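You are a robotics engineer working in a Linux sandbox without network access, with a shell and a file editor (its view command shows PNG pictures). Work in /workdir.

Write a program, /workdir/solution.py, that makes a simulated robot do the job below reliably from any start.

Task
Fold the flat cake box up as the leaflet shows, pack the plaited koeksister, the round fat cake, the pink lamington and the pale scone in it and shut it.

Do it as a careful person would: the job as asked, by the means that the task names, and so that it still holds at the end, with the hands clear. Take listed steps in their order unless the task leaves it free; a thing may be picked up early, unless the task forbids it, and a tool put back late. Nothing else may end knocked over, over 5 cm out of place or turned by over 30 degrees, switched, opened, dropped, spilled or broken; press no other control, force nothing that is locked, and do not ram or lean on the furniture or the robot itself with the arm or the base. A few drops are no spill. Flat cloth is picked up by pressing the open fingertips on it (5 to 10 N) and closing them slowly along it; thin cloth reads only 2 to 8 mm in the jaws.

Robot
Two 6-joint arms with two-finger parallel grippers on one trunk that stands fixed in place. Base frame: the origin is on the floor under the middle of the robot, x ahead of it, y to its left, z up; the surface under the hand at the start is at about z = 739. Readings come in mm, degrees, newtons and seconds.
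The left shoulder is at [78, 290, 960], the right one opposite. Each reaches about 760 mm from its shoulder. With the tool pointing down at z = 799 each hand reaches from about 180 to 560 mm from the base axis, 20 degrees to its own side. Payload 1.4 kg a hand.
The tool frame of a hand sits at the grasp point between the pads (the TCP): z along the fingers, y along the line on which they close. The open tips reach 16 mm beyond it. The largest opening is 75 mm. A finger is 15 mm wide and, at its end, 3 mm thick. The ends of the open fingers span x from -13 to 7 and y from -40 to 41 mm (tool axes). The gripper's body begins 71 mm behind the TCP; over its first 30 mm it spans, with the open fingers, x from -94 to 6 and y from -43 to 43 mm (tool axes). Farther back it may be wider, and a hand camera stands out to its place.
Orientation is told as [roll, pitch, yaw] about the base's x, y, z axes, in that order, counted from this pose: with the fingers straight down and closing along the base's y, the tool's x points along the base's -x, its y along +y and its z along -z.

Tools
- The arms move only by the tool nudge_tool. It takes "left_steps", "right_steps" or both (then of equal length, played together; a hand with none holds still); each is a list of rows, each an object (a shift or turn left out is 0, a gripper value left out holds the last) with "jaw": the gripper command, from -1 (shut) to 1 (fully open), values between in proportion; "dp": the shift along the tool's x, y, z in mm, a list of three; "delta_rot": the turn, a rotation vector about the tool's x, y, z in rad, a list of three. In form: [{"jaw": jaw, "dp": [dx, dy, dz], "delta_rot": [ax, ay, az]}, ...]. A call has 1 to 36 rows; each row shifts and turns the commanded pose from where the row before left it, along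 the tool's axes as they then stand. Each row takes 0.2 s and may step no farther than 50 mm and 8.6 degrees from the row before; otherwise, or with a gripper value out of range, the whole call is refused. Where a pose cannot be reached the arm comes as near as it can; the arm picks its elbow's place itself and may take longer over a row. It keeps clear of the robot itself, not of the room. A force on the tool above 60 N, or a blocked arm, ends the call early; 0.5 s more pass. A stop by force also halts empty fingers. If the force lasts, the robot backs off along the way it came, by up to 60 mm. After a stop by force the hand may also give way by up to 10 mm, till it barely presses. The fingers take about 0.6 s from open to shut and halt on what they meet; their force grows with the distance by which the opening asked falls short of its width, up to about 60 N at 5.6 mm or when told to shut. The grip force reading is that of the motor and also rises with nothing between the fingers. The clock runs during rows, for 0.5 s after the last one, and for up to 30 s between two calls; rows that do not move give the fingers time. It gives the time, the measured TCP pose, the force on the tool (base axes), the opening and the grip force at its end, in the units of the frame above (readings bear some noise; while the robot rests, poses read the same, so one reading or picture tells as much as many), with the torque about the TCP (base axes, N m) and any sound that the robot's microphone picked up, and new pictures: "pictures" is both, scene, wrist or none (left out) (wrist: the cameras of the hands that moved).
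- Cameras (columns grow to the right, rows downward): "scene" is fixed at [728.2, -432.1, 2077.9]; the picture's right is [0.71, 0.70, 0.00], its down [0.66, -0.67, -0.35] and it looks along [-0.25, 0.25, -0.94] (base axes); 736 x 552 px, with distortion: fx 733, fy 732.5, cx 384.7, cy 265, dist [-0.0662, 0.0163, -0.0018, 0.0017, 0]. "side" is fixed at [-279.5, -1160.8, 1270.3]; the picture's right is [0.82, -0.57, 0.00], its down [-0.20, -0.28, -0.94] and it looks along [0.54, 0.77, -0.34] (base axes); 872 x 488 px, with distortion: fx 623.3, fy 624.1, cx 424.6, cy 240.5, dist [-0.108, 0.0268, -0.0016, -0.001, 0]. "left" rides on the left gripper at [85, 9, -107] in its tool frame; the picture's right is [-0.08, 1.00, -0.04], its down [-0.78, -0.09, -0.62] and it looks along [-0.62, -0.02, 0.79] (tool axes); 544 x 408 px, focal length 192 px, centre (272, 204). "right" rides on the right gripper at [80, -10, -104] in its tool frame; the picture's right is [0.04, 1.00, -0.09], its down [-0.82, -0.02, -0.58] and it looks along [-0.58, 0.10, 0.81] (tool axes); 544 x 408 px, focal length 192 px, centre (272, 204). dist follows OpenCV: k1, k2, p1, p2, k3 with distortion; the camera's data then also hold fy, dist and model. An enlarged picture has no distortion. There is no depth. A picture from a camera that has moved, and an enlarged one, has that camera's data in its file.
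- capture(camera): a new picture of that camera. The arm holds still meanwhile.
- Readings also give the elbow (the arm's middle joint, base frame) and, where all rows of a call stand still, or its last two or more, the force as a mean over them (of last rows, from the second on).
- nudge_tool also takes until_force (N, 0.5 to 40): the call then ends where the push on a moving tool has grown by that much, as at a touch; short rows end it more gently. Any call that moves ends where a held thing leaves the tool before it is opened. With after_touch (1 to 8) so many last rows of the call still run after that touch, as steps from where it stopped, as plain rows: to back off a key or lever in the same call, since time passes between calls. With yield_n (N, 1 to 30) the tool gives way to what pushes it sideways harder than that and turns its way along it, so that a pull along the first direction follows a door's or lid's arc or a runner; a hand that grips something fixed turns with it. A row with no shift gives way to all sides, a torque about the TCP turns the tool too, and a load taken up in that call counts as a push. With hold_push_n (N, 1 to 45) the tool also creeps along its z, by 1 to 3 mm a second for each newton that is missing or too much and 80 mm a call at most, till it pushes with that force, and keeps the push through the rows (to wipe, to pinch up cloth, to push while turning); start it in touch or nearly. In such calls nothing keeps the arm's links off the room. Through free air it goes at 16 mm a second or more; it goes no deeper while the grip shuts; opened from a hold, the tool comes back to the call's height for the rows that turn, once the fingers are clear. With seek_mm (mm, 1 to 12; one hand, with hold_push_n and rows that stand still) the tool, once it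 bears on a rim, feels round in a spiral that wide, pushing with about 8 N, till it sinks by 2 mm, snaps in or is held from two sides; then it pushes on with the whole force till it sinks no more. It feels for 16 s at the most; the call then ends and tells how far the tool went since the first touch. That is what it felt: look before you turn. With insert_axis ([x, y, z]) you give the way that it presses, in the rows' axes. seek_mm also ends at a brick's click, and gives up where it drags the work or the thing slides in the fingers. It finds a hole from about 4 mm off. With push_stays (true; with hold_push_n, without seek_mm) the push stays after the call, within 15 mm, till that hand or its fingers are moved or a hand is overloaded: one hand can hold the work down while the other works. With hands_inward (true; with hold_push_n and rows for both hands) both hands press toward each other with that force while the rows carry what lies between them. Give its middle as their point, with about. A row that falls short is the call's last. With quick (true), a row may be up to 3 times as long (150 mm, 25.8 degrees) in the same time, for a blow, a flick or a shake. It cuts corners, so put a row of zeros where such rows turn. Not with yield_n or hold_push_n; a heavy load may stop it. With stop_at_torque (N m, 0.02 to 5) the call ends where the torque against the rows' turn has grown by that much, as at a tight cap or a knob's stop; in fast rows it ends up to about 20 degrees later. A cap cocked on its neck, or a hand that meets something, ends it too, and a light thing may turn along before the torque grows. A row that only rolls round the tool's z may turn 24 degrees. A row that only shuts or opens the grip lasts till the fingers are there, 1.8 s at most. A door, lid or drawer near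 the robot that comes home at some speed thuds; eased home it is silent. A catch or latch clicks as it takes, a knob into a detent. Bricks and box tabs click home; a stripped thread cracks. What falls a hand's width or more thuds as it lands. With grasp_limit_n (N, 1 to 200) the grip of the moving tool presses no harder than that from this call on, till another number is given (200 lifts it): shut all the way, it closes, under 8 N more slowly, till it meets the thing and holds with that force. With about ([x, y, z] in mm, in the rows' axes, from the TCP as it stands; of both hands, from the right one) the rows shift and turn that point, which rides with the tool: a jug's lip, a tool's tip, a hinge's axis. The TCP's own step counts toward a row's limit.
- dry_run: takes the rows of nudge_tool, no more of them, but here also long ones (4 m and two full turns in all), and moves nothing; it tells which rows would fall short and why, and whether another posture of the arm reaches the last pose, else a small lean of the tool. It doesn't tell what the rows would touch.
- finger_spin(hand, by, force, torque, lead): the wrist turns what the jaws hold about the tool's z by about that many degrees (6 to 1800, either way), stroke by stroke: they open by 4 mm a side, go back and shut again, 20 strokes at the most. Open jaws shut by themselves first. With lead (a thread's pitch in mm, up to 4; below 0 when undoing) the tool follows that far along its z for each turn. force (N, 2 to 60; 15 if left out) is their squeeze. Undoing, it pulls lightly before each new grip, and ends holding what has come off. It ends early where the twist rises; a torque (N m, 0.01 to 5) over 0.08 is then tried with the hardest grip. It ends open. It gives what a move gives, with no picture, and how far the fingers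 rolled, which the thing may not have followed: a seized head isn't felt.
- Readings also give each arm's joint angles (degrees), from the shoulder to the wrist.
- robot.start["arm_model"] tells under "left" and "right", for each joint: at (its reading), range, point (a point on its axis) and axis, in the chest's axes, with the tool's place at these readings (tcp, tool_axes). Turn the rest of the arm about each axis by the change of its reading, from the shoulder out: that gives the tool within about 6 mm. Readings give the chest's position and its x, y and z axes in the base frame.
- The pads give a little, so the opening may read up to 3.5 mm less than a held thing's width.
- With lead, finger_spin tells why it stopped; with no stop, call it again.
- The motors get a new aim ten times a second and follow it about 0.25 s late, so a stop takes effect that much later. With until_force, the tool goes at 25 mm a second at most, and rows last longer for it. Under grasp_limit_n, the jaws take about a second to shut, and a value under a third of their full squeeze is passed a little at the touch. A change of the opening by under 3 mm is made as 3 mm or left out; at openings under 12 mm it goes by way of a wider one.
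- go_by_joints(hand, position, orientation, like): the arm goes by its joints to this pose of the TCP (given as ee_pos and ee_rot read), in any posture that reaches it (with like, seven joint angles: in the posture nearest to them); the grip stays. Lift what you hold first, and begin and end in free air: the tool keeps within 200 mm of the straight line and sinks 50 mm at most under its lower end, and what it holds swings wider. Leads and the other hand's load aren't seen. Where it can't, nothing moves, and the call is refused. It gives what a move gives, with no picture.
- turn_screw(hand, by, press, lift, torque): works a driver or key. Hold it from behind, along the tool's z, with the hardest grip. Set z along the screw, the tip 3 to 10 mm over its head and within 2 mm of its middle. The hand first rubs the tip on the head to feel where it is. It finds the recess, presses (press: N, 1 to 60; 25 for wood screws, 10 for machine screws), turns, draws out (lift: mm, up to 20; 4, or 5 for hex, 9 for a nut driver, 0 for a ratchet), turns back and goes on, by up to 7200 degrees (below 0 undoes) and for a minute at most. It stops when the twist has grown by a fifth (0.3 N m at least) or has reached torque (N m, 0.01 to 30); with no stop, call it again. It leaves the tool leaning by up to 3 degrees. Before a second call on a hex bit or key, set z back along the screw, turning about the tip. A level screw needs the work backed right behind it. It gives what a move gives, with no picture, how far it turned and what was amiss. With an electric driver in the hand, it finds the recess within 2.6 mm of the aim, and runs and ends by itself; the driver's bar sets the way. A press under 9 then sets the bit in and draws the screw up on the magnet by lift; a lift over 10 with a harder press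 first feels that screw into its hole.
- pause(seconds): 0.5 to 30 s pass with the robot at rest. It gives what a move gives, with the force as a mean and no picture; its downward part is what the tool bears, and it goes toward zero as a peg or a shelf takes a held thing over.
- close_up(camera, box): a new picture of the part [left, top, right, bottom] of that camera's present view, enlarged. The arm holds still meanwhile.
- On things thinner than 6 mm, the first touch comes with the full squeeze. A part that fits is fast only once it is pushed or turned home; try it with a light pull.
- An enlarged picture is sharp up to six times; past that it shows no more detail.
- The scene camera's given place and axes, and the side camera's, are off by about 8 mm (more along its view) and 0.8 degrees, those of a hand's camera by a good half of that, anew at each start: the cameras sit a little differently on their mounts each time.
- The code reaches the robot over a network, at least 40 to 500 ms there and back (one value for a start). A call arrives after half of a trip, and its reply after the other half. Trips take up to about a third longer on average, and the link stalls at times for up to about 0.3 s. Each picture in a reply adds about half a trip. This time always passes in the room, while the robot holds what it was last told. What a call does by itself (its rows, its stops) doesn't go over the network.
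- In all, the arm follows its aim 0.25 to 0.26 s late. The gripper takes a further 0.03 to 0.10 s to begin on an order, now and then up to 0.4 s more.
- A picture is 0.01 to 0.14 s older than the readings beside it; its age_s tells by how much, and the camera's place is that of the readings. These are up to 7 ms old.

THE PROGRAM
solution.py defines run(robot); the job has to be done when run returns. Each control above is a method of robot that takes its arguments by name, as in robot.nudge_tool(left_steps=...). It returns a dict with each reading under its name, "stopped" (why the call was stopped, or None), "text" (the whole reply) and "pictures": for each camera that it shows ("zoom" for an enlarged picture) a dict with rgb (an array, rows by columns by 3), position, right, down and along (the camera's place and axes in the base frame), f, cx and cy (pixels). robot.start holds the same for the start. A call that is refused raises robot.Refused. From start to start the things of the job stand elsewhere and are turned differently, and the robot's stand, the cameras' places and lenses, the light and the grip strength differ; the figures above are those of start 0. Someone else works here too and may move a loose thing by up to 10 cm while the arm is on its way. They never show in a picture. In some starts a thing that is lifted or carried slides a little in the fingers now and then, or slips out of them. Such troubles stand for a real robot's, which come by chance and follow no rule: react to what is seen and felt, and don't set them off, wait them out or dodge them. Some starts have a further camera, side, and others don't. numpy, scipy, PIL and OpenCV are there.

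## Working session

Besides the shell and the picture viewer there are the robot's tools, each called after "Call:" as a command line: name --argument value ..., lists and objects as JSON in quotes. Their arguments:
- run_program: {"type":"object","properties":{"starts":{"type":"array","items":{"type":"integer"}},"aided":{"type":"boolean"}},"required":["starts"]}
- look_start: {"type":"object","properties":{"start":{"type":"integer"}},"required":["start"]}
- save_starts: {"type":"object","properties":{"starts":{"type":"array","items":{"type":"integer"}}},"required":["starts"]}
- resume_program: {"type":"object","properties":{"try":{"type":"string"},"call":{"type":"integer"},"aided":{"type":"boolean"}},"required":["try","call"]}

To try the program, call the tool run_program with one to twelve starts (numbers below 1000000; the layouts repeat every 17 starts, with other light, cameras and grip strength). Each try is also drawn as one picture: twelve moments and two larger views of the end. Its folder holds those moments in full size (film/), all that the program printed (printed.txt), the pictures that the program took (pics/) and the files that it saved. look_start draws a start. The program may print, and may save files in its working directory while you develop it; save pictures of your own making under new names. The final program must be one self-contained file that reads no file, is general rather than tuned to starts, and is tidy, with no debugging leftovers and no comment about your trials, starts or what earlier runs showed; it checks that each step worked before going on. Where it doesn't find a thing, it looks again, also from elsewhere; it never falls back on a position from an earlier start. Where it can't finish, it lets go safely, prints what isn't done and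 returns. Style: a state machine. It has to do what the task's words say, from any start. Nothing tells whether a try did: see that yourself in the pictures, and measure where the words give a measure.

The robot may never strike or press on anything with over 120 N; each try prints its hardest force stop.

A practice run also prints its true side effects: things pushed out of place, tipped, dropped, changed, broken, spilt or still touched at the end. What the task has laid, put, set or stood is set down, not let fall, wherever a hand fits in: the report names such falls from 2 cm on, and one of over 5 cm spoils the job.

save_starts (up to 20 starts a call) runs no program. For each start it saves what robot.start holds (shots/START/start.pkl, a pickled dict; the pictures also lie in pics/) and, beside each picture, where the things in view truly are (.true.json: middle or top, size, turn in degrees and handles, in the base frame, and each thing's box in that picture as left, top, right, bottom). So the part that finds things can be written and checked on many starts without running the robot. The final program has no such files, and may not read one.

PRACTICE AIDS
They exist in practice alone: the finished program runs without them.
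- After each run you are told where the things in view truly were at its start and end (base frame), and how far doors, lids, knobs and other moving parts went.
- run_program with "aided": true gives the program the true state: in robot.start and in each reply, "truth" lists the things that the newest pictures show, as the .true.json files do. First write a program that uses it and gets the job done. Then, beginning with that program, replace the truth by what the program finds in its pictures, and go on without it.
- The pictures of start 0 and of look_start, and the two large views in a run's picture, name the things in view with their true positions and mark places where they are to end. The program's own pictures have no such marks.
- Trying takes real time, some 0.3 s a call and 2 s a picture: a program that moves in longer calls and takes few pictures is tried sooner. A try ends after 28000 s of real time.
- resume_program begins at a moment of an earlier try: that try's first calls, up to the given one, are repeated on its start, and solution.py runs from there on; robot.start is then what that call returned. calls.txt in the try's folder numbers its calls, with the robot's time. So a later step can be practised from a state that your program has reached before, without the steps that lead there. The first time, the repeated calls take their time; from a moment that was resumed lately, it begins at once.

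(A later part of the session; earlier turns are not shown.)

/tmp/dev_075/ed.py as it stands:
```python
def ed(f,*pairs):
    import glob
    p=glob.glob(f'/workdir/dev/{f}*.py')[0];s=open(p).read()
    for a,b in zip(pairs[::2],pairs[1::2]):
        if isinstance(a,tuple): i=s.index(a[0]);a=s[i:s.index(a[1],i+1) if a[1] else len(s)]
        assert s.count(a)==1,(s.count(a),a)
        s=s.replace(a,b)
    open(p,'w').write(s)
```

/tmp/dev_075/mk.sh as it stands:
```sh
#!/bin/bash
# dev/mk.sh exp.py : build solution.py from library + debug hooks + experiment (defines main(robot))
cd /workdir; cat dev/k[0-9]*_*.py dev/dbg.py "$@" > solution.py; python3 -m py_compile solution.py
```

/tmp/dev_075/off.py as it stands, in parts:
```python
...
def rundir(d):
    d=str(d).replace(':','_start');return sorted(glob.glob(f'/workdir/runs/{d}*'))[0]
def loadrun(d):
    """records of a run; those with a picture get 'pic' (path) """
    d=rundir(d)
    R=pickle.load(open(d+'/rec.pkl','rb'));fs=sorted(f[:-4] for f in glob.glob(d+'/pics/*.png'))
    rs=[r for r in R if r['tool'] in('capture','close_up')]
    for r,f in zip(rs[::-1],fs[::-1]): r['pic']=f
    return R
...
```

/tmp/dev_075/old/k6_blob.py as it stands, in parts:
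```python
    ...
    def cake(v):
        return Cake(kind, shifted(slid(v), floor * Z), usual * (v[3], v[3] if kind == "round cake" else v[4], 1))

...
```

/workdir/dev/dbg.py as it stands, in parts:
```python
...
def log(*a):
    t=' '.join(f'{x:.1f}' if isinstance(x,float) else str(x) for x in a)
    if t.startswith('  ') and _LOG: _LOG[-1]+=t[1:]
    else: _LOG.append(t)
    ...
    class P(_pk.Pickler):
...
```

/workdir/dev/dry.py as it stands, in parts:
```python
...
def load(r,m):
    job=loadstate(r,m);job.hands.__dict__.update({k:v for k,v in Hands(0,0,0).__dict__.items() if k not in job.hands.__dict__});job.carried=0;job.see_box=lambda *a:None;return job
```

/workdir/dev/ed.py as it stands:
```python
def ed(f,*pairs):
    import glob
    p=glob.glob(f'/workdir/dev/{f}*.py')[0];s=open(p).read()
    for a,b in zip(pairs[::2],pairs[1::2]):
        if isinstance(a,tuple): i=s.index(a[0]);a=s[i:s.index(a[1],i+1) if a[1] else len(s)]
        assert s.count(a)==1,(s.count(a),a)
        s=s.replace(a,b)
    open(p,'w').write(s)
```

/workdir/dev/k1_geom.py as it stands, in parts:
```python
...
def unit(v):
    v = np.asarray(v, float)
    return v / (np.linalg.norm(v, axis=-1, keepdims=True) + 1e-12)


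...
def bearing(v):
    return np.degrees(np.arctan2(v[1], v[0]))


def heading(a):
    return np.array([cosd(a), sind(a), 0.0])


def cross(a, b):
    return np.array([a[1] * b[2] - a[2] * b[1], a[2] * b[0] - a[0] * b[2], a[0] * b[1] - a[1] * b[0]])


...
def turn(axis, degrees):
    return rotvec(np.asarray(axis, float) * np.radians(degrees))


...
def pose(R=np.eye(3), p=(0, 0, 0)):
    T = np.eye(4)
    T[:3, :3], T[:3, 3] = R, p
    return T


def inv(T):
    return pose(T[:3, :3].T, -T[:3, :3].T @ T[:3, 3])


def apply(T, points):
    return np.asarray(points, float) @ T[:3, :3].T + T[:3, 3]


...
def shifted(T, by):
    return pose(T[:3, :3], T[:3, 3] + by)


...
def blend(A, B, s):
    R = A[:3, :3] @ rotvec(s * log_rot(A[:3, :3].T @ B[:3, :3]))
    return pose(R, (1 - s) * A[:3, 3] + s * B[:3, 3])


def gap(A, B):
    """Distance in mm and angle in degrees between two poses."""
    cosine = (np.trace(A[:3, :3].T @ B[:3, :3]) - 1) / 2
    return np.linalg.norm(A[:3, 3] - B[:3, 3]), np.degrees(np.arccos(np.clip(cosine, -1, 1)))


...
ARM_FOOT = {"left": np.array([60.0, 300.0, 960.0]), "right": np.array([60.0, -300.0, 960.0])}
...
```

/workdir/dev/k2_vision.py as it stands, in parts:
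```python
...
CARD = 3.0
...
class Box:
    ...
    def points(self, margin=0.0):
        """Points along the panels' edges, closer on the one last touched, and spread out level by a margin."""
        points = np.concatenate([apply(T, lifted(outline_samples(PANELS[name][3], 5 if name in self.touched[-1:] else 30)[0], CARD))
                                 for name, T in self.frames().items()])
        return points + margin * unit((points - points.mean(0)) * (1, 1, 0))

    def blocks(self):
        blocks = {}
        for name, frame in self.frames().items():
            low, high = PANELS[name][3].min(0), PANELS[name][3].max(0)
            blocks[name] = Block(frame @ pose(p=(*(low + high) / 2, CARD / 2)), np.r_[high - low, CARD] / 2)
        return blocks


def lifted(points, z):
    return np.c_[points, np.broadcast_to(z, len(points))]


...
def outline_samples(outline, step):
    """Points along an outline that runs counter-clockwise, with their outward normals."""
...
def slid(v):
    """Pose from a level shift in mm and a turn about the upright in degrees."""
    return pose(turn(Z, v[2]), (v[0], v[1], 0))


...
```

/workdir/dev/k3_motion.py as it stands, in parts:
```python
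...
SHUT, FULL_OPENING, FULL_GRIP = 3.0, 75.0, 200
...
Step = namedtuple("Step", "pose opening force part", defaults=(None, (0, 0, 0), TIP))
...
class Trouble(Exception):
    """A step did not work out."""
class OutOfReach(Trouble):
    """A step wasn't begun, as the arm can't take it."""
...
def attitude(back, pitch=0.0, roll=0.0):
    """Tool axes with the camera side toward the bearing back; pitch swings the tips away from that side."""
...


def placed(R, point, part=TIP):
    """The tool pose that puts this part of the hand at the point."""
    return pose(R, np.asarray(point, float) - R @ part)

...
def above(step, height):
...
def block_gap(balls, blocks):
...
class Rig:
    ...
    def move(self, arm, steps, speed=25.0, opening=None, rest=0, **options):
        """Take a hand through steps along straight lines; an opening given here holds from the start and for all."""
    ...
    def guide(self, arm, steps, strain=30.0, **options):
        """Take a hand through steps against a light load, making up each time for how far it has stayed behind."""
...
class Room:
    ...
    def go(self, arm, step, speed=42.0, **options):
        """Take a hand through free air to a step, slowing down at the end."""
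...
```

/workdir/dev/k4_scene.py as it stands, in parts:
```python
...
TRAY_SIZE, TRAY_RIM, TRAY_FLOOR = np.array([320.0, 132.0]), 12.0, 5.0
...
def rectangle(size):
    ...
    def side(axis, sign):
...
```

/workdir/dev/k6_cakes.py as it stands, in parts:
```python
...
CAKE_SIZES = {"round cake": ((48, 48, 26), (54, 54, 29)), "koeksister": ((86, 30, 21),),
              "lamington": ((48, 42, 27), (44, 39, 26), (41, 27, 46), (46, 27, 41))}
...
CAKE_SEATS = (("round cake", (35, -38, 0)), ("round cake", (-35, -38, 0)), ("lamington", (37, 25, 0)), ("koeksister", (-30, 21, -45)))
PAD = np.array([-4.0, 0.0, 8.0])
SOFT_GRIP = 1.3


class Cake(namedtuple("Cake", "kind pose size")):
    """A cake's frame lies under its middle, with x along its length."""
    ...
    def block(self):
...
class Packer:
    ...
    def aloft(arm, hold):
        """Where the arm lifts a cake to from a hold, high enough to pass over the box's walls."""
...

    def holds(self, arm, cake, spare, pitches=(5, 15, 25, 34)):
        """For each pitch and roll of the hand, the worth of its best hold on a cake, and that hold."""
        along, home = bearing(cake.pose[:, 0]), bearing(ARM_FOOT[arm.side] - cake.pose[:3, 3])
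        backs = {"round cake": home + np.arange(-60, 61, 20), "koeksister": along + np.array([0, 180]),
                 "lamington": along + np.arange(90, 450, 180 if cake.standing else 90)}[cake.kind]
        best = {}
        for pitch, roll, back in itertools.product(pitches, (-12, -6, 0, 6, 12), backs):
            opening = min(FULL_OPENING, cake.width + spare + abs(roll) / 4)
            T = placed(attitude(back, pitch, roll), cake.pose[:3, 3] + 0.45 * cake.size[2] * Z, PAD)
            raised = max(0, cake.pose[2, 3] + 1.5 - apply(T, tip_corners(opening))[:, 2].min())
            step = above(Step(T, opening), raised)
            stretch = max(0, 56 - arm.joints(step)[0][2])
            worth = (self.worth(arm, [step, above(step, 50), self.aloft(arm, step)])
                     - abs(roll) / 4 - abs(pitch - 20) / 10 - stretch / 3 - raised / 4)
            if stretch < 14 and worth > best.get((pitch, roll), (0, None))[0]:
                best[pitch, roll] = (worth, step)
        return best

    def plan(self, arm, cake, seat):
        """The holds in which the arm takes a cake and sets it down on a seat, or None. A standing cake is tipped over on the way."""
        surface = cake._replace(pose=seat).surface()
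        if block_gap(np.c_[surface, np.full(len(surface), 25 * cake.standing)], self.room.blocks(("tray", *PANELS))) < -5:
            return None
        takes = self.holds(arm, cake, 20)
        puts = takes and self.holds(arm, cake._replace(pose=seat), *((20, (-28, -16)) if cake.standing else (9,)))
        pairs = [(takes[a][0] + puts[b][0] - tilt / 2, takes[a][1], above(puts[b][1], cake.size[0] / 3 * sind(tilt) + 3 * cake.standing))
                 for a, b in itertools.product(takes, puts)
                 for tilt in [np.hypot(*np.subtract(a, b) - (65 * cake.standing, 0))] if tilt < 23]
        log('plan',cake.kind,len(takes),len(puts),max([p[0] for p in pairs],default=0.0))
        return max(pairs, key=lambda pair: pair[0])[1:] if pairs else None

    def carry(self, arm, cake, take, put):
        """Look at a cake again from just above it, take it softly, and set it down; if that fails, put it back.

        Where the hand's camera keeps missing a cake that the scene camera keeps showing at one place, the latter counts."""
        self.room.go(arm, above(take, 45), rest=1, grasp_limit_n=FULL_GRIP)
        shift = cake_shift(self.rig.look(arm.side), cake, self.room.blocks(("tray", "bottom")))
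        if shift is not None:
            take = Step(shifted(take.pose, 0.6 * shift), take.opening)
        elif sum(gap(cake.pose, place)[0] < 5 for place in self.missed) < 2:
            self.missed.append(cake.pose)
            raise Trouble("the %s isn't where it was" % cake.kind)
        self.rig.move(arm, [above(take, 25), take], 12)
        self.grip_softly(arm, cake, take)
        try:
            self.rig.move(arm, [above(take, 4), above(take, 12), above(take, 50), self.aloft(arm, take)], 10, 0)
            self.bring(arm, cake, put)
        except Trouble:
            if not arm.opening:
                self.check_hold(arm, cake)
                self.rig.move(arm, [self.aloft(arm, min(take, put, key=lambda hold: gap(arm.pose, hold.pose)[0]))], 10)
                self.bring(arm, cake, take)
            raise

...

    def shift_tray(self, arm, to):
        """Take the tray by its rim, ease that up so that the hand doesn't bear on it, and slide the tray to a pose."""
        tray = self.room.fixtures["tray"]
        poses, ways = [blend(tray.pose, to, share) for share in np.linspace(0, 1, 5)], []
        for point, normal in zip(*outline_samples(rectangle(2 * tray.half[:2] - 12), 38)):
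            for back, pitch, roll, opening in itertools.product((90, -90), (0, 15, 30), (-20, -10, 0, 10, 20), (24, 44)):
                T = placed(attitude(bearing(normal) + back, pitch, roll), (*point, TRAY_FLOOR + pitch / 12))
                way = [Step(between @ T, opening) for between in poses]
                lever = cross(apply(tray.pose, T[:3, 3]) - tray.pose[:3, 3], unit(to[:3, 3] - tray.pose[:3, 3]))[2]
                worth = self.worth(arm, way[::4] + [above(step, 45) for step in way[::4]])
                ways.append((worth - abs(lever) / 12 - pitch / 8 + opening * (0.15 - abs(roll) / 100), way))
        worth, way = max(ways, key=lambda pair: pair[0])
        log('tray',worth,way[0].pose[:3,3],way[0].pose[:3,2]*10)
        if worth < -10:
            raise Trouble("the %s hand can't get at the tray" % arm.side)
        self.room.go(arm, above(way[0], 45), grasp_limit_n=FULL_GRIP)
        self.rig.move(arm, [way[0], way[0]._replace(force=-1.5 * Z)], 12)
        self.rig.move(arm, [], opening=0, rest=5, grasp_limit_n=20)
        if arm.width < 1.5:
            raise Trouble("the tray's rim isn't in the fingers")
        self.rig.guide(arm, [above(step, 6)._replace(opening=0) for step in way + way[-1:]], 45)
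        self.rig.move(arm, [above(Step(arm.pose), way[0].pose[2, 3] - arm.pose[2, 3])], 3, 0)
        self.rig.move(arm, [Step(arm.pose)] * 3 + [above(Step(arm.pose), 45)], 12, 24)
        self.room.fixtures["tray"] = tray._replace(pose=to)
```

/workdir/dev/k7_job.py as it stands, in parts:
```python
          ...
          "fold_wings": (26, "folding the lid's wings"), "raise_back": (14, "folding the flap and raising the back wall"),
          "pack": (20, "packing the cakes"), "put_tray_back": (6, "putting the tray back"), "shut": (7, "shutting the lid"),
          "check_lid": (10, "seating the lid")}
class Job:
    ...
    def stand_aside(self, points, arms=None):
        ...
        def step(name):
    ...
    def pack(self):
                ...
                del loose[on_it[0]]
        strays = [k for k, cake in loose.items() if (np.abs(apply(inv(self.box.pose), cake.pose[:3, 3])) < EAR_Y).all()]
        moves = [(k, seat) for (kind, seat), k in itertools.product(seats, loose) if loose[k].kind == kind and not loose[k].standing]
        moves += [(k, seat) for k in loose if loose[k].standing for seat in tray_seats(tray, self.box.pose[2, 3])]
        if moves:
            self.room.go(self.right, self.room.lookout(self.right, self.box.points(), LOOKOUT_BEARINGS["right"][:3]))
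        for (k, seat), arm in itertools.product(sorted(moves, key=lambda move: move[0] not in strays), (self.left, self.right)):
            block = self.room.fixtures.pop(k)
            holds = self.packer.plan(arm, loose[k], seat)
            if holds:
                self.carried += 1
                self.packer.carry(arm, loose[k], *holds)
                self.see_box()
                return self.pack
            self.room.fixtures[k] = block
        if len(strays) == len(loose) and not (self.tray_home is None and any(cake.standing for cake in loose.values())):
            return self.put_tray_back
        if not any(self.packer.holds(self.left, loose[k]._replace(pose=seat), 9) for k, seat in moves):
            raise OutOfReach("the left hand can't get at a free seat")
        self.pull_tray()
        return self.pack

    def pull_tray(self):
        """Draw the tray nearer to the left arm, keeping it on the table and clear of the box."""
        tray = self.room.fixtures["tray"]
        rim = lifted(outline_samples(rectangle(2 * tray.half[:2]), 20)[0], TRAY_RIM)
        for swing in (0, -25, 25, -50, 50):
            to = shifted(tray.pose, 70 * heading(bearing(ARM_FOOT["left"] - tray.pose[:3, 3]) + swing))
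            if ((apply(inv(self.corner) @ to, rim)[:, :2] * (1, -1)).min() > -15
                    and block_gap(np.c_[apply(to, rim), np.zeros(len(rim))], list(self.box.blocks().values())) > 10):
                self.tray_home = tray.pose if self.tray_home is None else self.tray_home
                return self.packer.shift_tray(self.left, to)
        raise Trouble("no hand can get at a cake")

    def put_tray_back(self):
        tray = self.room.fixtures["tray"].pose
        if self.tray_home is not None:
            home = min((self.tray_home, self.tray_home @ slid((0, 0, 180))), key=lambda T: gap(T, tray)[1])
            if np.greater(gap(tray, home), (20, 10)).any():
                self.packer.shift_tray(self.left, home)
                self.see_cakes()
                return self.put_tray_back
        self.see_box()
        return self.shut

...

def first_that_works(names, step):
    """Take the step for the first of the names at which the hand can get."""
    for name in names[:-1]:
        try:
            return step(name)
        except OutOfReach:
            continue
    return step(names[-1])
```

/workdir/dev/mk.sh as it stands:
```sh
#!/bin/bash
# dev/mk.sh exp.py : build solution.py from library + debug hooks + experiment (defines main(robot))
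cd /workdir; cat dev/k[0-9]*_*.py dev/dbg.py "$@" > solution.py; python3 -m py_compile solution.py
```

```bash
cd /workdir; python3 - <<'EOF'
exec(open('dev/ed.py').read())
ed('k6',
'''SOFT_GRIP = 1.3
''','''SOFT_GRIP = 1.3
# The more a hand is rolled, the higher up one of its fingers holds a cake.
SURE_ROLL, FULL_ROLL = 6, 12
''',
'''    def holds(self, arm, cake, spare, pitches=(5, 15, 25, 34)):
''','''    def holds(self, arm, cake, most_roll, spare, pitches=(5, 15, 25, 34), without=()):
''',
'itertools.product(pitches, (-12, -6, 0, 6, 12), backs)','itertools.product(pitches, range(-most_roll, most_roll + 1, 6), backs)',
'self.aloft(arm, step)])\n','self.aloft(arm, step)], without)\n',
'''    def plan(self, arm, cake, seat):
''','''    def gets_at(self, arm, cake):
        """Whether the arm could take a cake if it lay alone, with some reach to spare."""
        farther = shifted(cake.pose, 12 * heading(bearing(cake.pose[:3, 3] - ARM_FOOT[arm.side])))
        return bool(self.holds(arm, cake._replace(pose=farther), SURE_ROLL, 20, without=range(len(CAKE_SEATS))))

    def plan(self, arm, cake, seat, most_roll):
''',
'takes = self.holds(arm, cake, 20)','takes = self.holds(arm, cake, most_roll, 20)',
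'cake._replace(pose=seat), *((20,','cake._replace(pose=seat), FULL_ROLL, *((20,',
'''        Where the hand's camera keeps missing a cake that the scene camera keeps showing at one place, the latter counts."""''',
'''        Where the hand's camera keeps missing a cake that the scene camera keeps showing at one place, the latter counts.
        The lift begins slowly, so that fingertips which have stuck on the tray have time to close in."""''',
'[above(take, 4), above(take, 12), above(take, 50), self.aloft(arm, take)]','[above(take, z) for z in (1, 2, 3, 4, 5, 7, 12, 50)] + [self.aloft(arm, take)]',
('    def shift_tray(', None),
'''    def shift_tray(self, arm, to, lift):
        """Take the tray by its rim, lift that a little so that the hand doesn't bear on it, and slide the tray to a pose."""
        tray, grips = self.room.fixtures["tray"], []
        for point, normal in zip(*outline_samples(rectangle(2 * tray.half[:2] - 12), 38)):
            for back, pitch, roll, opening in itertools.product((90, -90), (0, 15, 30), (-20, -10, 0, 10, 20), (24, 44)):
                T = placed(attitude(bearing(normal) + back, pitch, roll), (*point, TRAY_FLOOR + pitch / 12))
                ends = [Step(end @ T, opening) for end in (tray.pose, to)]
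                lever = cross(apply(tray.pose, T[:3, 3]) - tray.pose[:3, 3], unit(to[:3, 3] - tray.pose[:3, 3]))[2]
                worth = self.worth(arm, ends + [above(step, 45) for step in ends])
                grips.append((worth - abs(lever) / 12 - pitch / 8 + opening * (0.15 - abs(roll) / 100), T, ends[0]))
        worth, T, take = max(grips, key=lambda grip: grip[0])
        log('tray',worth,take.pose[:3,3],take.pose[:3,2]*10,'by',np.array(gap(tray.pose,to)))
        if worth < -10:
            raise OutOfReach("the %s hand can't get at the tray" % arm.side)
        self.room.go(arm, above(take, 45), grasp_limit_n=FULL_GRIP)
        self.rig.move(arm, [take, take._replace(force=-1.5 * Z)], 12)
        self.rig.move(arm, [], opening=0, rest=5, grasp_limit_n=30)
        if arm.width < 1.5:
            raise Trouble("the tray's rim isn't in the fingers")
        shares = np.r_[0, np.linspace(0, 1, 2 + int(max(np.divide(gap(tray.pose, to), (18, 6))))), 1]
        self.rig.guide(arm, [above(Step(blend(tray.pose, to, share) @ T, 0), lift) for share in shares], 55)
        self.rig.move(arm, [above(Step(arm.pose), take.pose[2, 3] - arm.pose[2, 3])], 3, 0)
        self.rig.move(arm, [Step(arm.pose)] * 3 + [above(Step(arm.pose), 45)], 12, 24)
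        self.room.fixtures["tray"] = tray._replace(pose=to)
''')
ed('k7',
'holds = self.packer.plan(arm, loose[k], seat)','holds = self.packer.plan(arm, loose[k], seat, FULL_ROLL if self.misses else SURE_ROLL)',
'loose[k]._replace(pose=seat), 9) for','loose[k]._replace(pose=seat), FULL_ROLL, 9) for',
'        self.pull_tray()\n','        self.pull_tray([cake for k, cake in loose.items() if k not in strays])\n',
('    def pull_tray(','    def put_tray_back'),
'''    def pull_tray(self, cakes):
        """Draw and turn the tray so that the left hand gets at all these cakes, or else at one; it stays on the table and hits nothing."""
        def leeway(T):
            rim = apply(T, lifted(outline_samples(rectangle(2 * tray.half[:2]), 20)[0], TRAY_RIM))
            return min(10, apply(inv(self.corner), rim)[:, 0].min() + 35,
                       block_gap(np.c_[rim, np.zeros(len(rim))], self.room.blocks(("tray", *range(len(CAKE_SEATS))))))

        tray = self.room.fixtures["tray"]
        self.tray_home = tray.pose if self.tray_home is None else self.tray_home
        changes = sorted(itertools.product(range(35, 220, 35), range(-75, 76, 25), range(-40, 41, 20)),
                         key=lambda change: np.abs(np.subtract(change, (70, 0, 0))) @ (1, 0.3, 2))
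        goals = [shifted(tray.pose, distance * heading(bearing(ARM_FOOT["left"] - tray.pose[:3, 3]) + swing)) @ slid((0, 0, angle))
                 for distance, swing, angle in changes]
        goals = [goal for goal in goals if gap(goal, self.tray_home)[1] < 70
                 and min(leeway(blend(tray.pose, goal, share)) for share in (0.3, 0.6, 1)) >= leeway(tray.pose)]
        for enough, goal in itertools.product((all, any), goals):
            if enough(self.packer.gets_at(self.left, cake._replace(pose=goal @ inv(tray.pose) @ cake.pose)) for cake in cakes):
                with contextlib.suppress(OutOfReach):
                    return self.packer.shift_tray(self.left, goal, 6)
        raise OutOfReach("no hand can get at a cake")

''',
'''                self.packer.shift_tray(self.left, home)
''','''                first_that_works((1, 0.5, 0.25), lambda share: self.packer.shift_tray(self.left, blend(tray, home, share), 12))
''',
'"put_tray_back": (6,','"put_tray_back": (8,',
('def first_that_works',None),
'''def first_that_works(choices, step):
    """Take the step with the first of the choices that is within the hand's reach."""
    for choice in choices[:-1]:
        with contextlib.suppress(OutOfReach):
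            return step(choice)
    return step(choices[-1])
''')
EOF
cat dev/dry.py | head -70
```

```text
# dry test of the shut moves on a kinematic stand-in
exec(open('/workdir/dev/off.py').read())
class Dummy:
    class Refused(Exception): pass
def call(self,tool,**kw):
    for a in self.arms.values():
        a.q=a.aim.copy();a.reading=forward(a.side,a.q)[0];a.width=a.opening or 40
    return dict(stopped=None,text='')
Rig.call=call
_a=Arm.aim_at;Arm.aim_at=lambda s,st:_a(s,Step(st.pose))
def load(r,m):
    job=loadstate(r,m);job.hands.__dict__.update({k:v for k,v in Hands(0,0,0).__dict__.items() if k not in job.hands.__dict__});job.carried=0;job.see_box=lambda *a:None;return job
```

```bash
cd /workdir; cat > /tmp/p.py <<'EOF'
# dry run of pack + put_tray_back with cakes from the truth
exec(open('/workdir/dev/dry.py').read())
KIND={'round fat cake':'round cake','pale scone':'round cake','pink lamington':'lamington','plaited koeksister':'koeksister'}
def go(run):
    job=load(run,'raise_back');job.presses=Counter();R=loadrun(run);n=pickle.load(open(rundir(run)+'/marks.pkl','rb'))['raise_back'][0]
    tr=next(r for r in R if r['n']==n)['truth'];z=job.box.pose[2,3];fx=job.room.fixtures;out=[]
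    cakes=[Cake(kd,pose(turn(Z,tr[k]['yaw']+bearing(job.W[:,0])),(*apply(job.W,tr[k]['centre'])[:2],z+TRAY_FLOOR)),CAKE_SIZES[kd][0]) for k,kd in KIND.items()]
    def see():
        job.stand_aside(job.box.points())
        for k,c in enumerate(cakes): fx[k]=c.block()
        return list(cakes)
    job.see_cakes=see;P=job.packer;st0=P.shift_tray;pl0=P.plan;last=[]
    def st(arm,to,lift):
        T=fx['tray'].pose;st0(arm,to,lift);out.append('T%.0f/%.0f'%gap(T,to))
        for k,c in enumerate(cakes):
            if c.pose[2,3]>z+CARD+1: cakes[k]=c._replace(pose=to@inv(T)@c.pose)
    def pl(arm,cake,seat,r): last[:]=[seat];return pl0(arm,cake,seat,r)
    def carry(arm,cake,take,put):
        k=next(k for k,c in enumerate(cakes) if c is cake);cakes[k]=cake._replace(pose=last[0]);out.append(arm.side[0]+':'+cake.kind[0]+'%.0f'%abs(np.degrees(np.arcsin(take.pose[2,1]))))
    P.shift_tray,P.plan,P.carry=st,pl,carry
    def slide(arm,name,T): job.box.pose=T;out.append('slide')
    job.hands.slide=slide
    s=job.pack;t=time.process_time()
    for _ in range(20):
        try: s=s()
        except Trouble as e: out.append('['+str(e)+']');job.misses+=isinstance(e,OutOfReach)
        if s==job.shut: break
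    print(run,*out,'%.0fs'%(time.process_time()-t),flush=True)
for r in sys.argv[1:]: go(r)
EOF
(python3 /tmp/p.py 085:210 085:213 085:216 085:222 085:223 082:205 082:211 082:214 > /tmp/o1 2>&1 &  python3 /tmp/p.py 085:224 085:225 085:226 085:227 085:228 082:212 082:215 082:204 > /tmp/o2 2>&1; wait); cat /tmp/o1 /tmp/o2 | cut -c1-300
```

```text
085:210 l:r6 l:l6 T140/0 l:r0 l:k6 T140/0 15s
085:213 l:r6 l:r0 l:l0 l:k0 4s
085:216 l:k6 T140/0 l:r6 r:r0 l:r0 l:l0 T140/0 20s
085:222 T210/0 l:r0 l:r0 l:l0 l:k0 T210/0 15s
085:223 l:r6 l:r0 l:l6 T105/20 l:k0 T105/20 13s
082:205 T210/0 l:r0 l:r0 l:l0 l:k0 T210/0 14s
082:211 l:r6 l:l6 l:k0 T70/0 l:r0 T70/0 12s
082:214 l:r0 l:r0 l:l0 T70/0 l:k0 T70/0 15s
085:224 l:r6 l:l0 T105/20 l:r0 l:k0 T105/20 21s
085:225 l:r0 l:r0 l:l0 l:k0 4s
085:226 r:r0 l:r6 l:l6 l:k0 5s
085:227 l:r0 r:r0 l:l6 T140/0 l:r6 l:k6 T140/0 20s
085:228 l:r6 l:l6 l:k0 T70/0 l:r0 T70/0 12s
082:212 l:r6 l:r6 l:l6 T105/0 l:k6 T105/0 11s
082:215 l:r6 l:r0 l:l0 l:k0 4s
Traceback (most recent call last):
  File "/tmp/p.py", line 29, in <module>
    for r in sys.argv[1:]: go(r)
                           ~~^^^
  File "/tmp/p.py", line 5, in go
    job=load(run,'raise_back');job.presses=Counter();R=loadrun(run);n=pickle.load(open(rundir(run)+'/marks.pkl','rb'))['raise_back'][0]
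  File "<string>", line 12, in load
  File "<string>", line 31, in loadstate
  File "<string>", line 19, in rundir
IndexError: list index out of range
```

```bash
cd /workdir; dev/mk.sh dev/x5.py; python3 -c "import ast;ast.parse(open('solution.py').read())"
```

```text
(no output)
```

Call:
run_program --starts '[210,222,223,229,230,231,232,233,234,235]' --aided true

```text
start 210: the program ran to its end; ended at 1641 s after 682 calls; force stops 0; side effects: none; picture: runs/086_start210/film.png
truly, at the start (base frame, mm): flat cake box middle [411.0, -185.0, 751.0], turned 176.0 degrees; plaited koeksister middle [770.0, 264.0, 763.0], turned -70.0 degrees; flat cake box inside top [411.0, -186.0, 752.0], turned 176.0 degrees; round fat cake middle [636.0, 118.0, 767.0], turned -33.0 degrees; pink lamington middle [656.0, 190.0, 766.0], turned -139.0 degrees; pale scone middle [703.0, 241.0, 766.0], turned 69.0 degrees; flat cake box right front ear middle [307.0, -69.0, 751.0], turned to -0.0 degrees (shut 90.0, open 0.0); flat cake box right side middle [299.0, -176.0, 751.0], turned to -0.0 degrees (shut 90.0, open 0.0); flat cake box front wall middle [419.0, -78.0, 751.0], turned to -0.0 degrees (shut 90.0, open 0.0); flat cake box wall top middle [421.0, -49.0, 751.0], turned to -0.0 degrees (shut 90.0, open 0.0); flat cake box inner wall middle [423.0, -20.0, 751.0], turned to -0.0 degrees (shut 90.0, open 0.0); flat cake box right back ear middle [291.0, -283.0, 751.0], turned to 0.0 degrees (shut 90.0, open 0.0); flat cake box left front ear middle [531.0, -86.0, 751.0], turned to -0.0 degrees (shut 90.0, open 0.0); flat cake box back wall middle [403.0, -291.0, 751.0], turned to -0.0 degrees (shut 90.0, open 0.0); flat cake box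 left side middle [523.0, -193.0, 751.0], turned to 0.0 degrees (shut 90.0, open 0.0); flat cake box left back ear middle [515.0, -299.0, 751.0], turned to 0.0 degrees (shut 90.0, open 0.0)
truly, at the end (base frame, mm): flat cake box middle [419.0, -125.0, 751.0], turned -179.0 degrees; plaited koeksister middle [391.0, -104.0, 762.0], turned -44.0 degrees; flat cake box inside top [419.0, -126.0, 752.0], turned -179.0 degrees; round fat cake middle [453.0, -162.0, 766.0], turned -64.0 degrees; pink lamington middle [457.0, -101.0, 765.0], turned -180.0 degrees; pale scone middle [384.0, -166.0, 765.0], turned 45.0 degrees; flat cake box right back ear middle [363.0, -204.0, 776.0], turned to 89.5 degrees (shut 90.0, open 0.0); flat cake box back wall middle [421.0, -207.0, 777.0], turned to 87.7 degrees (shut 90.0, open 0.0); flat cake box right lid wing middle [340.0, -131.0, 780.0], turned to 98.9 degrees (shut 90.0, open 0.0); flat cake box right side middle [332.0, -127.0, 777.0], turned to 90.5 degrees (shut 90.0, open 0.0); flat cake box lid middle [419.0, -132.0, 799.0], turned to 94.3 degrees (shut 90.0, open 0.0); flat cake box left back ear middle [478.0, -202.0, 777.0], turned to 89.5 degrees (shut 90.0, open 0.0); flat cake box right front ear middle [360.0, -48.0, 776.0], turned to 89.6 degrees (shut 90.0, open 0.0); flat cake box wall top middle [417.0, -46.0, 802.0], turned to 92.8 degrees (shut 90.0, open 0.0); flat cake box front wall middle [417.0, -43.0, 777.0], turned to 89.5 degrees (shut 90.0, open 0.0); flat cake box inner wall middle [417.0, -50.0, 777.0], turned to 86.4 degrees (shut 90.0, open 0.0)
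truly, parts that move: flat cake box right front ear turns from 90 (shut) to 0 (open) degrees: -0 at the start, -78.8 to 157.6 on the way, 89.6 at the end; flat cake box right side turns from 90 (shut) to 0 (open) degrees: -0 at the start, -0 to 162.8 on the way, 90.5 at the end; flat cake box front wall turns from 90 (shut) to 0 (open) degrees: -0 at the start, -1.3 to 90.6 on the way, 89.5 at the end; flat cake box wall top turns from 90 (shut) to 0 (open) degrees: -0 at the start, -1.1 to 94.3 on the way, 92.8 at the end; flat cake box inner wall turns from 90 (shut) to 0 (open) degrees: -0 at the start, -0 to 136.4 on the way, 86.4 at the end; flat cake box right back ear turns from 90 (shut) to 0 (open) degrees: 0 at the start, -78.8 to 157.3 on the way, 89.5 at the end; flat cake box left front ear turns from 90 (shut) to 0 (open) degrees: -0 at the start, -73.1 to 155.9 on the way, 89.6 at the end; flat cake box back wall turns from 90 (shut) to 0 (open) degrees: -0 at the start, -1 to 90.5 on the way, 87.7 at the end
Trouble in packing the cakes: the lamington isn't in the fingers
The box is folded, packed and shut.

start 222: the program ran to its end; ended at 1671 s after 704 calls; force stops 0; side effects: none; picture: runs/086_start222/film.png
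truly, at the start (base frame, mm): flat cake box middle [426.0, -342.0, 749.0], turned -172.0 degrees; plaited koeksister middle [651.0, 99.0, 761.0], turned -180.0 degrees; flat cake box inside top [427.0, -344.0, 751.0], turned -172.0 degrees; round fat cake middle [747.0, -108.0, 766.0], turned -147.0 degrees; pink lamington middle [719.0, -52.0, 766.0], turned -142.0 degrees; pale scone middle [674.0, 20.0, 766.0], turned 75.0 degrees; flat cake box right front ear middle [301.0, -251.0, 749.0], turned to -0.0 degrees (shut 90.0, open 0.0); flat cake box wall top middle [408.0, -207.0, 749.0], turned to -0.0 degrees (shut 90.0, open 0.0); flat cake box front wall middle [412.0, -236.0, 749.0], turned to -0.0 degrees (shut 90.0, open 0.0); flat cake box inner wall middle [404.0, -179.0, 749.0], turned to -0.0 degrees (shut 90.0, open 0.0); flat cake box right side middle [315.0, -358.0, 749.0], turned to 0.0 degrees (shut 90.0, open 0.0); flat cake box left front ear middle [523.0, -220.0, 749.0], turned to -0.0 degrees (shut 90.0, open 0.0); flat cake box left side middle [538.0, -327.0, 749.0], turned to 0.0 degrees (shut 90.0, open 0.0); flat cake box right back ear middle [330.0, -463.0, 749.0], turned to 0.0 degrees (shut 90.0, open 0.0); flat cake box back wall middle [441.0, -448.0, 749.0], turned to -0.0 degrees (shut 90.0, open 0.0); flat cake box left back ear middle [552.0, -433.0, 749.0], turned to 0.0 degrees (shut 90.0, open 0.0)
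truly, at the end (base frame, mm): flat cake box middle [391.0, -137.0, 749.0], turned 179.0 degrees; plaited koeksister middle [366.0, -121.0, 760.0], turned 134.0 degrees; flat cake box inside top [391.0, -139.0, 751.0], turned 179.0 degrees; round fat cake middle [354.0, -181.0, 765.0], turned 148.0 degrees; pink lamington middle [427.0, -115.0, 765.0], turned 179.0 degrees; pale scone middle [428.0, -180.0, 765.0], turned 86.0 degrees; flat cake box right lid wing middle [311.0, -140.0, 781.0], turned to 96.1 degrees (shut 90.0, open 0.0); flat cake box right back ear middle [332.0, -214.0, 774.0], turned to 90.6 degrees (shut 90.0, open 0.0); flat cake box right side middle [305.0, -136.0, 775.0], turned to 90.7 degrees (shut 90.0, open 0.0); flat cake box lid middle [391.0, -144.0, 800.0], turned to 92.3 degrees (shut 90.0, open 0.0); flat cake box back wall middle [390.0, -220.0, 775.0], turned to 87.6 degrees (shut 90.0, open 0.0); flat cake box right front ear middle [335.0, -58.0, 774.0], turned to 89.6 degrees (shut 90.0, open 0.0); flat cake box wall top middle [392.0, -58.0, 800.0], turned to 85.0 degrees (shut 90.0, open 0.0); flat cake box lid flap middle [392.0, -67.0, 779.0], turned to 87.4 degrees (shut 90.0, open 0.0); flat cake box inner wall middle [392.0, -62.0, 776.0], turned to 94.2 degrees (shut 90.0, open 0.0); flat cake box left back ear middle [448.0, -216.0, 774.0], turned to 89.6 degrees (shut 90.0, open 0.0)
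truly, parts that move: flat cake box right front ear turns from 90 (shut) to 0 (open) degrees: -0 at the start, -78.4 to 157.3 on the way, 89.6 at the end; flat cake box wall top turns from 90 (shut) to 0 (open) degrees: -0 at the start, -0.2 to 86.4 on the way, 85 at the end; flat cake box front wall turns from 90 (shut) to 0 (open) degrees: -0 at the start, -3 to 90.7 on the way, 89.5 at the end; flat cake box inner wall turns from 90 (shut) to 0 (open) degrees: -0 at the start, -0 to 138 on the way, 94.2 at the end; flat cake box right side turns from 90 (shut) to 0 (open) degrees: 0 at the start, 0 to 160.9 on the way, 90.7 at the end; flat cake box left front ear turns from 90 (shut) to 0 (open) degrees: -0 at the start, -51.5 to 154.7 on the way, 89.6 at the end; flat cake box left side turns from 90 (shut) to 0 (open) degrees: 0 at the start, 0 to 155.1 on the way, 90.6 at the end; flat cake box right back ear turns from 90 (shut) to 0 (open) degrees: 0 at the start, -78.4 to 157.8 on the way, 90.6 at the end
The box is folded, packed and shut.

start 223: the program ran to its end; ended at 1855 s after 709 calls; force stops 0; side effects: none; picture: runs/086_start223/film.png
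truly, at the start (base frame, mm): flat cake box middle [440.0, -336.0, 746.0], turned -160.0 degrees; plaited koeksister middle [653.0, 31.0, 758.0], turned -113.0 degrees; flat cake box inside top [441.0, -338.0, 748.0], turned -160.0 degrees; round fat cake middle [463.0, 109.0, 762.0], turned -59.0 degrees; pink lamington middle [546.0, 112.0, 761.0], turned 124.0 degrees; pale scone middle [577.0, 49.0, 762.0], turned 4.0 degrees; flat cake box right front ear middle [298.0, -274.0, 746.0], turned to -0.0 degrees (shut 90.0, open 0.0); flat cake box wall top middle [393.0, -209.0, 746.0], turned to -0.0 degrees (shut 90.0, open 0.0); flat cake box inner wall middle [383.0, -182.0, 746.0], turned to -0.0 degrees (shut 90.0, open 0.0); flat cake box front wall middle [403.0, -236.0, 746.0], turned to -0.0 degrees (shut 90.0, open 0.0); flat cake box right side middle [335.0, -375.0, 746.0], turned to 0.0 degrees (shut 90.0, open 0.0); flat cake box left front ear middle [508.0, -197.0, 746.0], turned to -0.0 degrees (shut 90.0, open 0.0); flat cake box left side middle [545.0, -298.0, 746.0], turned to 0.0 degrees (shut 90.0, open 0.0); flat cake box right back ear middle [372.0, -475.0, 746.0], turned to 0.0 degrees (shut 90.0, open 0.0); flat cake box back wall middle [477.0, -437.0, 746.0], turned to -0.0 degrees (shut 90.0, open 0.0); flat cake box left back ear middle [582.0, -398.0, 746.0], turned to 0.0 degrees (shut 90.0, open 0.0)
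truly, at the end (base frame, mm): flat cake box middle [426.0, -115.0, 746.0], turned -175.0 degrees; plaited koeksister middle [396.0, -98.0, 757.0], turned -39.0 degrees; flat cake box inside top [426.0, -117.0, 748.0], turned -175.0 degrees; round fat cake middle [393.0, -157.0, 761.0], turned -67.0 degrees; pink lamington middle [459.0, -89.0, 760.0], turned 5.0 degrees; pale scone middle [464.0, -152.0, 761.0], turned 2.0 degrees; flat cake box right back ear middle [375.0, -198.0, 771.0], turned to 89.5 degrees (shut 90.0, open 0.0); flat cake box right side middle [340.0, -122.0, 772.0], turned to 90.2 degrees (shut 90.0, open 0.0); flat cake box right lid wing middle [348.0, -126.0, 774.0], turned to 98.4 degrees (shut 90.0, open 0.0); flat cake box back wall middle [433.0, -198.0, 772.0], turned to 87.7 degrees (shut 90.0, open 0.0); flat cake box lid middle [427.0, -122.0, 794.0], turned to 94.6 degrees (shut 90.0, open 0.0); flat cake box right front ear middle [363.0, -42.0, 771.0], turned to 89.6 degrees (shut 90.0, open 0.0); flat cake box wall top middle [420.0, -37.0, 798.0], turned to 79.0 degrees (shut 90.0, open 0.0); flat cake box front wall middle [420.0, -34.0, 772.0], turned to 89.6 degrees (shut 90.0, open 0.0); flat cake box inner wall middle [420.0, -41.0, 773.0], turned to 100.0 degrees (shut 90.0, open 0.0); flat cake box lid flap middle [421.0, -45.0, 770.0], turned to 85.2 degrees (shut 90.0, open 0.0)
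truly, parts that move: flat cake box right front ear turns from 90 (shut) to 0 (open) degrees: -0 at the start, -77.8 to 157.5 on the way, 89.6 at the end; flat cake box wall top turns from 90 (shut) to 0 (open) degrees: -0 at the start, -0.5 to 80.6 on the way, 79 at the end; flat cake box inner wall turns from 90 (shut) to 0 (open) degrees: -0 at the start, -0.1 to 151.5 on the way, 100 at the end; flat cake box front wall turns from 90 (shut) to 0 (open) degrees: -0 at the start, -2.9 to 91.5 on the way, 89.6 at the end; flat cake box right side turns from 90 (shut) to 0 (open) degrees: 0 at the start, 0 to 162.4 on the way, 90.2 at the end; flat cake box left front ear turns from 90 (shut) to 0 (open) degrees: -0 at the start, -42 to 153.8 on the way, 89.6 at the end; flat cake box left side turns from 90 (shut) to 0 (open) degrees: 0 at the start, 0 to 152.4 on the way, 90.3 at the end; flat cake box right back ear turns from 90 (shut) to 0 (open) degrees: 0 at the start, -78.2 to 157.6 on the way, 89.5 at the end
Trouble in folding the lid's wings: the right hand can't get at the near wing
The box is folded, packed and shut.

start 229: the program ran to its end; ended at 1930 s after 729 calls; force stops 0; side effects: none; picture: runs/086_start229/film.png
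truly, at the start (base frame, mm): flat cake box middle [509.0, -290.0, 742.0], turned 154.0 degrees; plaited koeksister middle [695.0, 43.0, 755.0], turned 102.0 degrees; flat cake box inside top [509.0, -291.0, 743.0], turned 154.0 degrees; round fat cake middle [651.0, 116.0, 758.0], turned -47.0 degrees; pink lamington middle [573.0, 137.0, 758.0], turned 78.0 degrees; pale scone middle [527.0, 196.0, 757.0], turned 67.0 degrees; flat cake box right side middle [409.0, -241.0, 742.0], turned to 0.0 degrees (shut 90.0, open 0.0); flat cake box right front ear middle [456.0, -144.0, 742.0], turned to -0.0 degrees (shut 90.0, open 0.0); flat cake box right back ear middle [362.0, -337.0, 742.0], turned to 0.0 degrees (shut 90.0, open 0.0); flat cake box front wall middle [556.0, -193.0, 742.0], turned to -0.0 degrees (shut 90.0, open 0.0); flat cake box wall top middle [569.0, -167.0, 742.0], turned to -0.0 degrees (shut 90.0, open 0.0); flat cake box inner wall middle [582.0, -142.0, 742.0], turned to -0.0 degrees (shut 90.0, open 0.0); flat cake box back wall middle [462.0, -386.0, 742.0], turned to -0.0 degrees (shut 90.0, open 0.0); flat cake box right lid wing middle [325.0, -436.0, 742.0], turned to 0.0 degrees (shut 90.0, open 0.0); flat cake box lid middle [418.0, -478.0, 742.0], turned to 0.0 degrees (shut 90.0, open 0.0); flat cake box left side middle [610.0, -339.0, 742.0], turned to 0.0 degrees (shut 90.0, open 0.0)
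truly, at the end (base frame, mm): flat cake box middle [412.0, -146.0, 742.0], turned 177.0 degrees; plaited koeksister middle [384.0, -123.0, 754.0], turned 133.0 degrees; flat cake box inside top [412.0, -148.0, 743.0], turned 177.0 degrees; round fat cake middle [444.0, -188.0, 757.0], turned -48.0 degrees; pink lamington middle [451.0, -123.0, 757.0], turned -5.0 degrees; pale scone middle [379.0, -184.0, 756.0], turned 104.0 degrees; flat cake box right back ear middle [350.0, -221.0, 767.0], turned to 89.5 degrees (shut 90.0, open 0.0); flat cake box right lid wing middle [333.0, -146.0, 772.0], turned to 98.1 degrees (shut 90.0, open 0.0); flat cake box right side middle [326.0, -141.0, 767.0], turned to 90.5 degrees (shut 90.0, open 0.0); flat cake box lid middle [412.0, -153.0, 792.0], turned to 93.0 degrees (shut 90.0, open 0.0); flat cake box back wall middle [408.0, -229.0, 767.0], turned to 87.6 degrees (shut 90.0, open 0.0); flat cake box right front ear middle [360.0, -65.0, 767.0], turned to 89.6 degrees (shut 90.0, open 0.0); flat cake box wall top middle [417.0, -68.0, 793.0], turned to 79.4 degrees (shut 90.0, open 0.0); flat cake box left back ear middle [466.0, -228.0, 767.0], turned to 89.5 degrees (shut 90.0, open 0.0); flat cake box lid flap middle [416.0, -76.0, 770.0], turned to 86.8 degrees (shut 90.0, open 0.0); flat cake box inner wall middle [416.0, -71.0, 769.0], turned to 99.7 degrees (shut 90.0, open 0.0)
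truly, parts that move: flat cake box right side turns from 90 (shut) to 0 (open) degrees: 0 at the start, 0 to 160.3 on the way, 90.5 at the end; flat cake box right front ear turns from 90 (shut) to 0 (open) degrees: -0 at the start, -76.7 to 157.5 on the way, 89.6 at the end; flat cake box right back ear turns from 90 (shut) to 0 (open) degrees: 0 at the start, -76.7 to 157.6 on the way, 89.5 at the end; flat cake box front wall turns from 90 (shut) to 0 (open) degrees: -0 at the start, -3.2 to 90.6 on the way, 89.5 at the end; flat cake box wall top turns from 90 (shut) to 0 (open) degrees: -0 at the start, -0.5 to 81.3 on the way, 79.4 at the end; flat cake box inner wall turns from 90 (shut) to 0 (open) degrees: -0 at the start, -0 to 136.7 on the way, 99.7 at the end; flat cake box back wall turns from 90 (shut) to 0 (open) degrees: -0 at the start, -0.6 to 90.5 on the way, 87.6 at the end; flat cake box right lid wing turns from 90 (shut) to 0 (open) degrees: 0 at the start, 0 to 165.4 on the way, 98.1 at the end
The box is folded, packed and shut.

start 230: the program ran to its end; ended at 1736 s after 724 calls; force stops 0; side effects: none; picture: runs/086_start230/film.png
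truly, at the start (base frame, mm): flat cake box middle [323.0, -163.0, 738.0], turned 175.0 degrees; plaited koeksister middle [558.0, 93.0, 752.0], turned 124.0 degrees; flat cake box inside top [323.0, -165.0, 740.0], turned 175.0 degrees; round fat cake middle [331.0, 75.0, 754.0], turned -180.0 degrees; pink lamington middle [393.0, 84.0, 755.0], turned 104.0 degrees; pale scone middle [469.0, 88.0, 754.0], turned 149.0 degrees; flat cake box left side middle [434.0, -174.0, 738.0], turned to 0.0 degrees (shut 90.0, open 0.0); flat cake box front wall middle [333.0, -56.0, 738.0], turned to -0.0 degrees (shut 90.0, open 0.0); flat cake box back wall middle [313.0, -270.0, 738.0], turned to -0.0 degrees (shut 90.0, open 0.0); flat cake box left front ear middle [444.0, -67.0, 738.0], turned to -0.0 degrees (shut 90.0, open 0.0); flat cake box inner wall middle [338.0, 1.0, 738.0], turned to -0.0 degrees (shut 90.0, open 0.0); flat cake box wall top middle [336.0, -28.0, 738.0], turned to -0.0 degrees (shut 90.0, open 0.0); flat cake box left back ear middle [424.0, -280.0, 738.0], turned to 0.0 degrees (shut 90.0, open 0.0); enamel cake tray middle [448.0, 88.0, 743.0], turned 86.0 degrees; flat cake box right side middle [211.0, -153.0, 738.0], turned to 0.0 degrees (shut 90.0, open 0.0); flat cake box right front ear middle [221.0, -46.0, 738.0], turned to -0.0 degrees (shut 90.0, open 0.0)
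truly, at the end (base frame, mm): flat cake box middle [390.0, -132.0, 738.0], turned 178.0 degrees; plaited koeksister middle [366.0, -111.0, 751.0], turned 132.0 degrees; flat cake box inside top [390.0, -134.0, 740.0], turned 178.0 degrees; round fat cake middle [430.0, -176.0, 753.0], turned 108.0 degrees; pink lamington middle [430.0, -107.0, 753.0], turned -6.0 degrees; pale scone middle [356.0, -174.0, 753.0], turned 135.0 degrees; flat cake box right lid wing middle [305.0, -318.0, 817.0], turned to 99.1 degrees (shut 90.0, open 0.0); flat cake box lid flap middle [381.0, -397.0, 854.0], turned to 56.7 degrees (shut 90.0, open 0.0); flat cake box lid middle [384.0, -327.0, 798.0], turned to -0.6 degrees (shut 90.0, open 0.0); flat cake box right back ear middle [329.0, -208.0, 764.0], turned to 91.7 degrees (shut 90.0, open 0.0); flat cake box left lid wing middle [463.0, -324.0, 817.0], turned to 98.1 degrees (shut 90.0, open 0.0); flat cake box right side middle [304.0, -130.0, 764.0], turned to 89.1 degrees (shut 90.0, open 0.0); enamel cake tray middle [403.0, 149.0, 743.0], turned 126.0 degrees; flat cake box back wall middle [387.0, -237.0, 750.0], turned to 28.1 degrees (shut 90.0, open 0.0); flat cake box right front ear middle [335.0, -52.0, 764.0], turned to 89.6 degrees (shut 90.0, open 0.0); flat cake box wall top middle [393.0, -54.0, 789.0], turned to 89.8 degrees (shut 90.0, open 0.0)
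truly, parts that move: flat cake box left side turns from 90 (shut) to 0 (open) degrees: 0 at the start, 0 to 159.9 on the way, 89.4 at the end; flat cake box front wall turns from 90 (shut) to 0 (open) degrees: -0 at the start, -3 to 91.1 on the way, 89.4 at the end; flat cake box back wall turns from 90 (shut) to 0 (open) degrees: -0 at the start, -0.6 to 28.8 on the way, 28.1 at the end; flat cake box left front ear turns from 90 (shut) to 0 (open) degrees: -0 at the start, -74.8 to 147.8 on the way, 89.6 at the end; flat cake box inner wall turns from 90 (shut) to 0 (open) degrees: -0 at the start, -0 to 129 on the way, 89.4 at the end; flat cake box wall top turns from 90 (shut) to 0 (open) degrees: -0 at the start, -0.6 to 91.2 on the way, 89.8 at the end; flat cake box left back ear turns from 90 (shut) to 0 (open) degrees: 0 at the start, -74.8 to 151.1 on the way, 88.3 at the end; flat cake box right side turns from 90 (shut) to 0 (open) degrees: 0 at the start, 0 to 160.1 on the way, 89.1 at the end
Trouble in folding the lid's wings: the right hand can't get at the near wing
Trouble in packing the cakes: no hand can get at a cake
Trouble in packing the cakes: no hand can get at a cake
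Trouble in packing the cakes: no hand can get at a cake
Trouble in packing the cakes: no hand can get at a cake
Trouble in packing the cakes: no hand can get at a cake
Trouble in packing the cakes: no hand can get at a cake
Trouble in packing the cakes: no hand can get at a cake
Trouble in packing the cakes: no hand can get at a cake
Not done: packing the cakes; putting the tray back; shutting the lid; seating the lid

start 231: the program ran to its end; ended at 1930 s after 734 calls; force stops 0; side effects: cake lamington was dropped, not set down; pink lamington was let fall 6 cm into its place; picture: runs/086_start231/film.png
truly, at the start (base frame, mm): flat cake box middle [457.0, -255.0, 748.0], turned 174.0 degrees; plaited koeksister middle [677.0, 206.0, 761.0], turned 43.0 degrees; flat cake box inside top [457.0, -256.0, 750.0], turned 174.0 degrees; round fat cake middle [601.0, 217.0, 765.0], turned -177.0 degrees; pink lamington middle [523.0, 229.0, 765.0], turned -86.0 degrees; pale scone middle [431.0, 240.0, 764.0], turned -129.0 degrees; flat cake box right front ear middle [356.0, -137.0, 748.0], turned to -0.0 degrees (shut 90.0, open 0.0); flat cake box right side middle [345.0, -244.0, 748.0], turned to 0.0 degrees (shut 90.0, open 0.0); flat cake box front wall middle [468.0, -148.0, 748.0], turned to -0.0 degrees (shut 90.0, open 0.0); flat cake box wall top middle [471.0, -119.0, 748.0], turned to -0.0 degrees (shut 90.0, open 0.0); flat cake box inner wall middle [473.0, -91.0, 748.0], turned to -0.0 degrees (shut 90.0, open 0.0); flat cake box right back ear middle [335.0, -350.0, 748.0], turned to 0.0 degrees (shut 90.0, open 0.0); enamel cake tray middle [556.0, 208.0, 753.0], turned 79.0 degrees; flat cake box left front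 ear middle [579.0, -159.0, 748.0], turned to -0.0 degrees (shut 90.0, open 0.0); flat cake box back wall middle [446.0, -361.0, 748.0], turned to -0.0 degrees (shut 90.0, open 0.0); flat cake box left side middle [569.0, -266.0, 748.0], turned to 0.0 degrees (shut 90.0, open 0.0)
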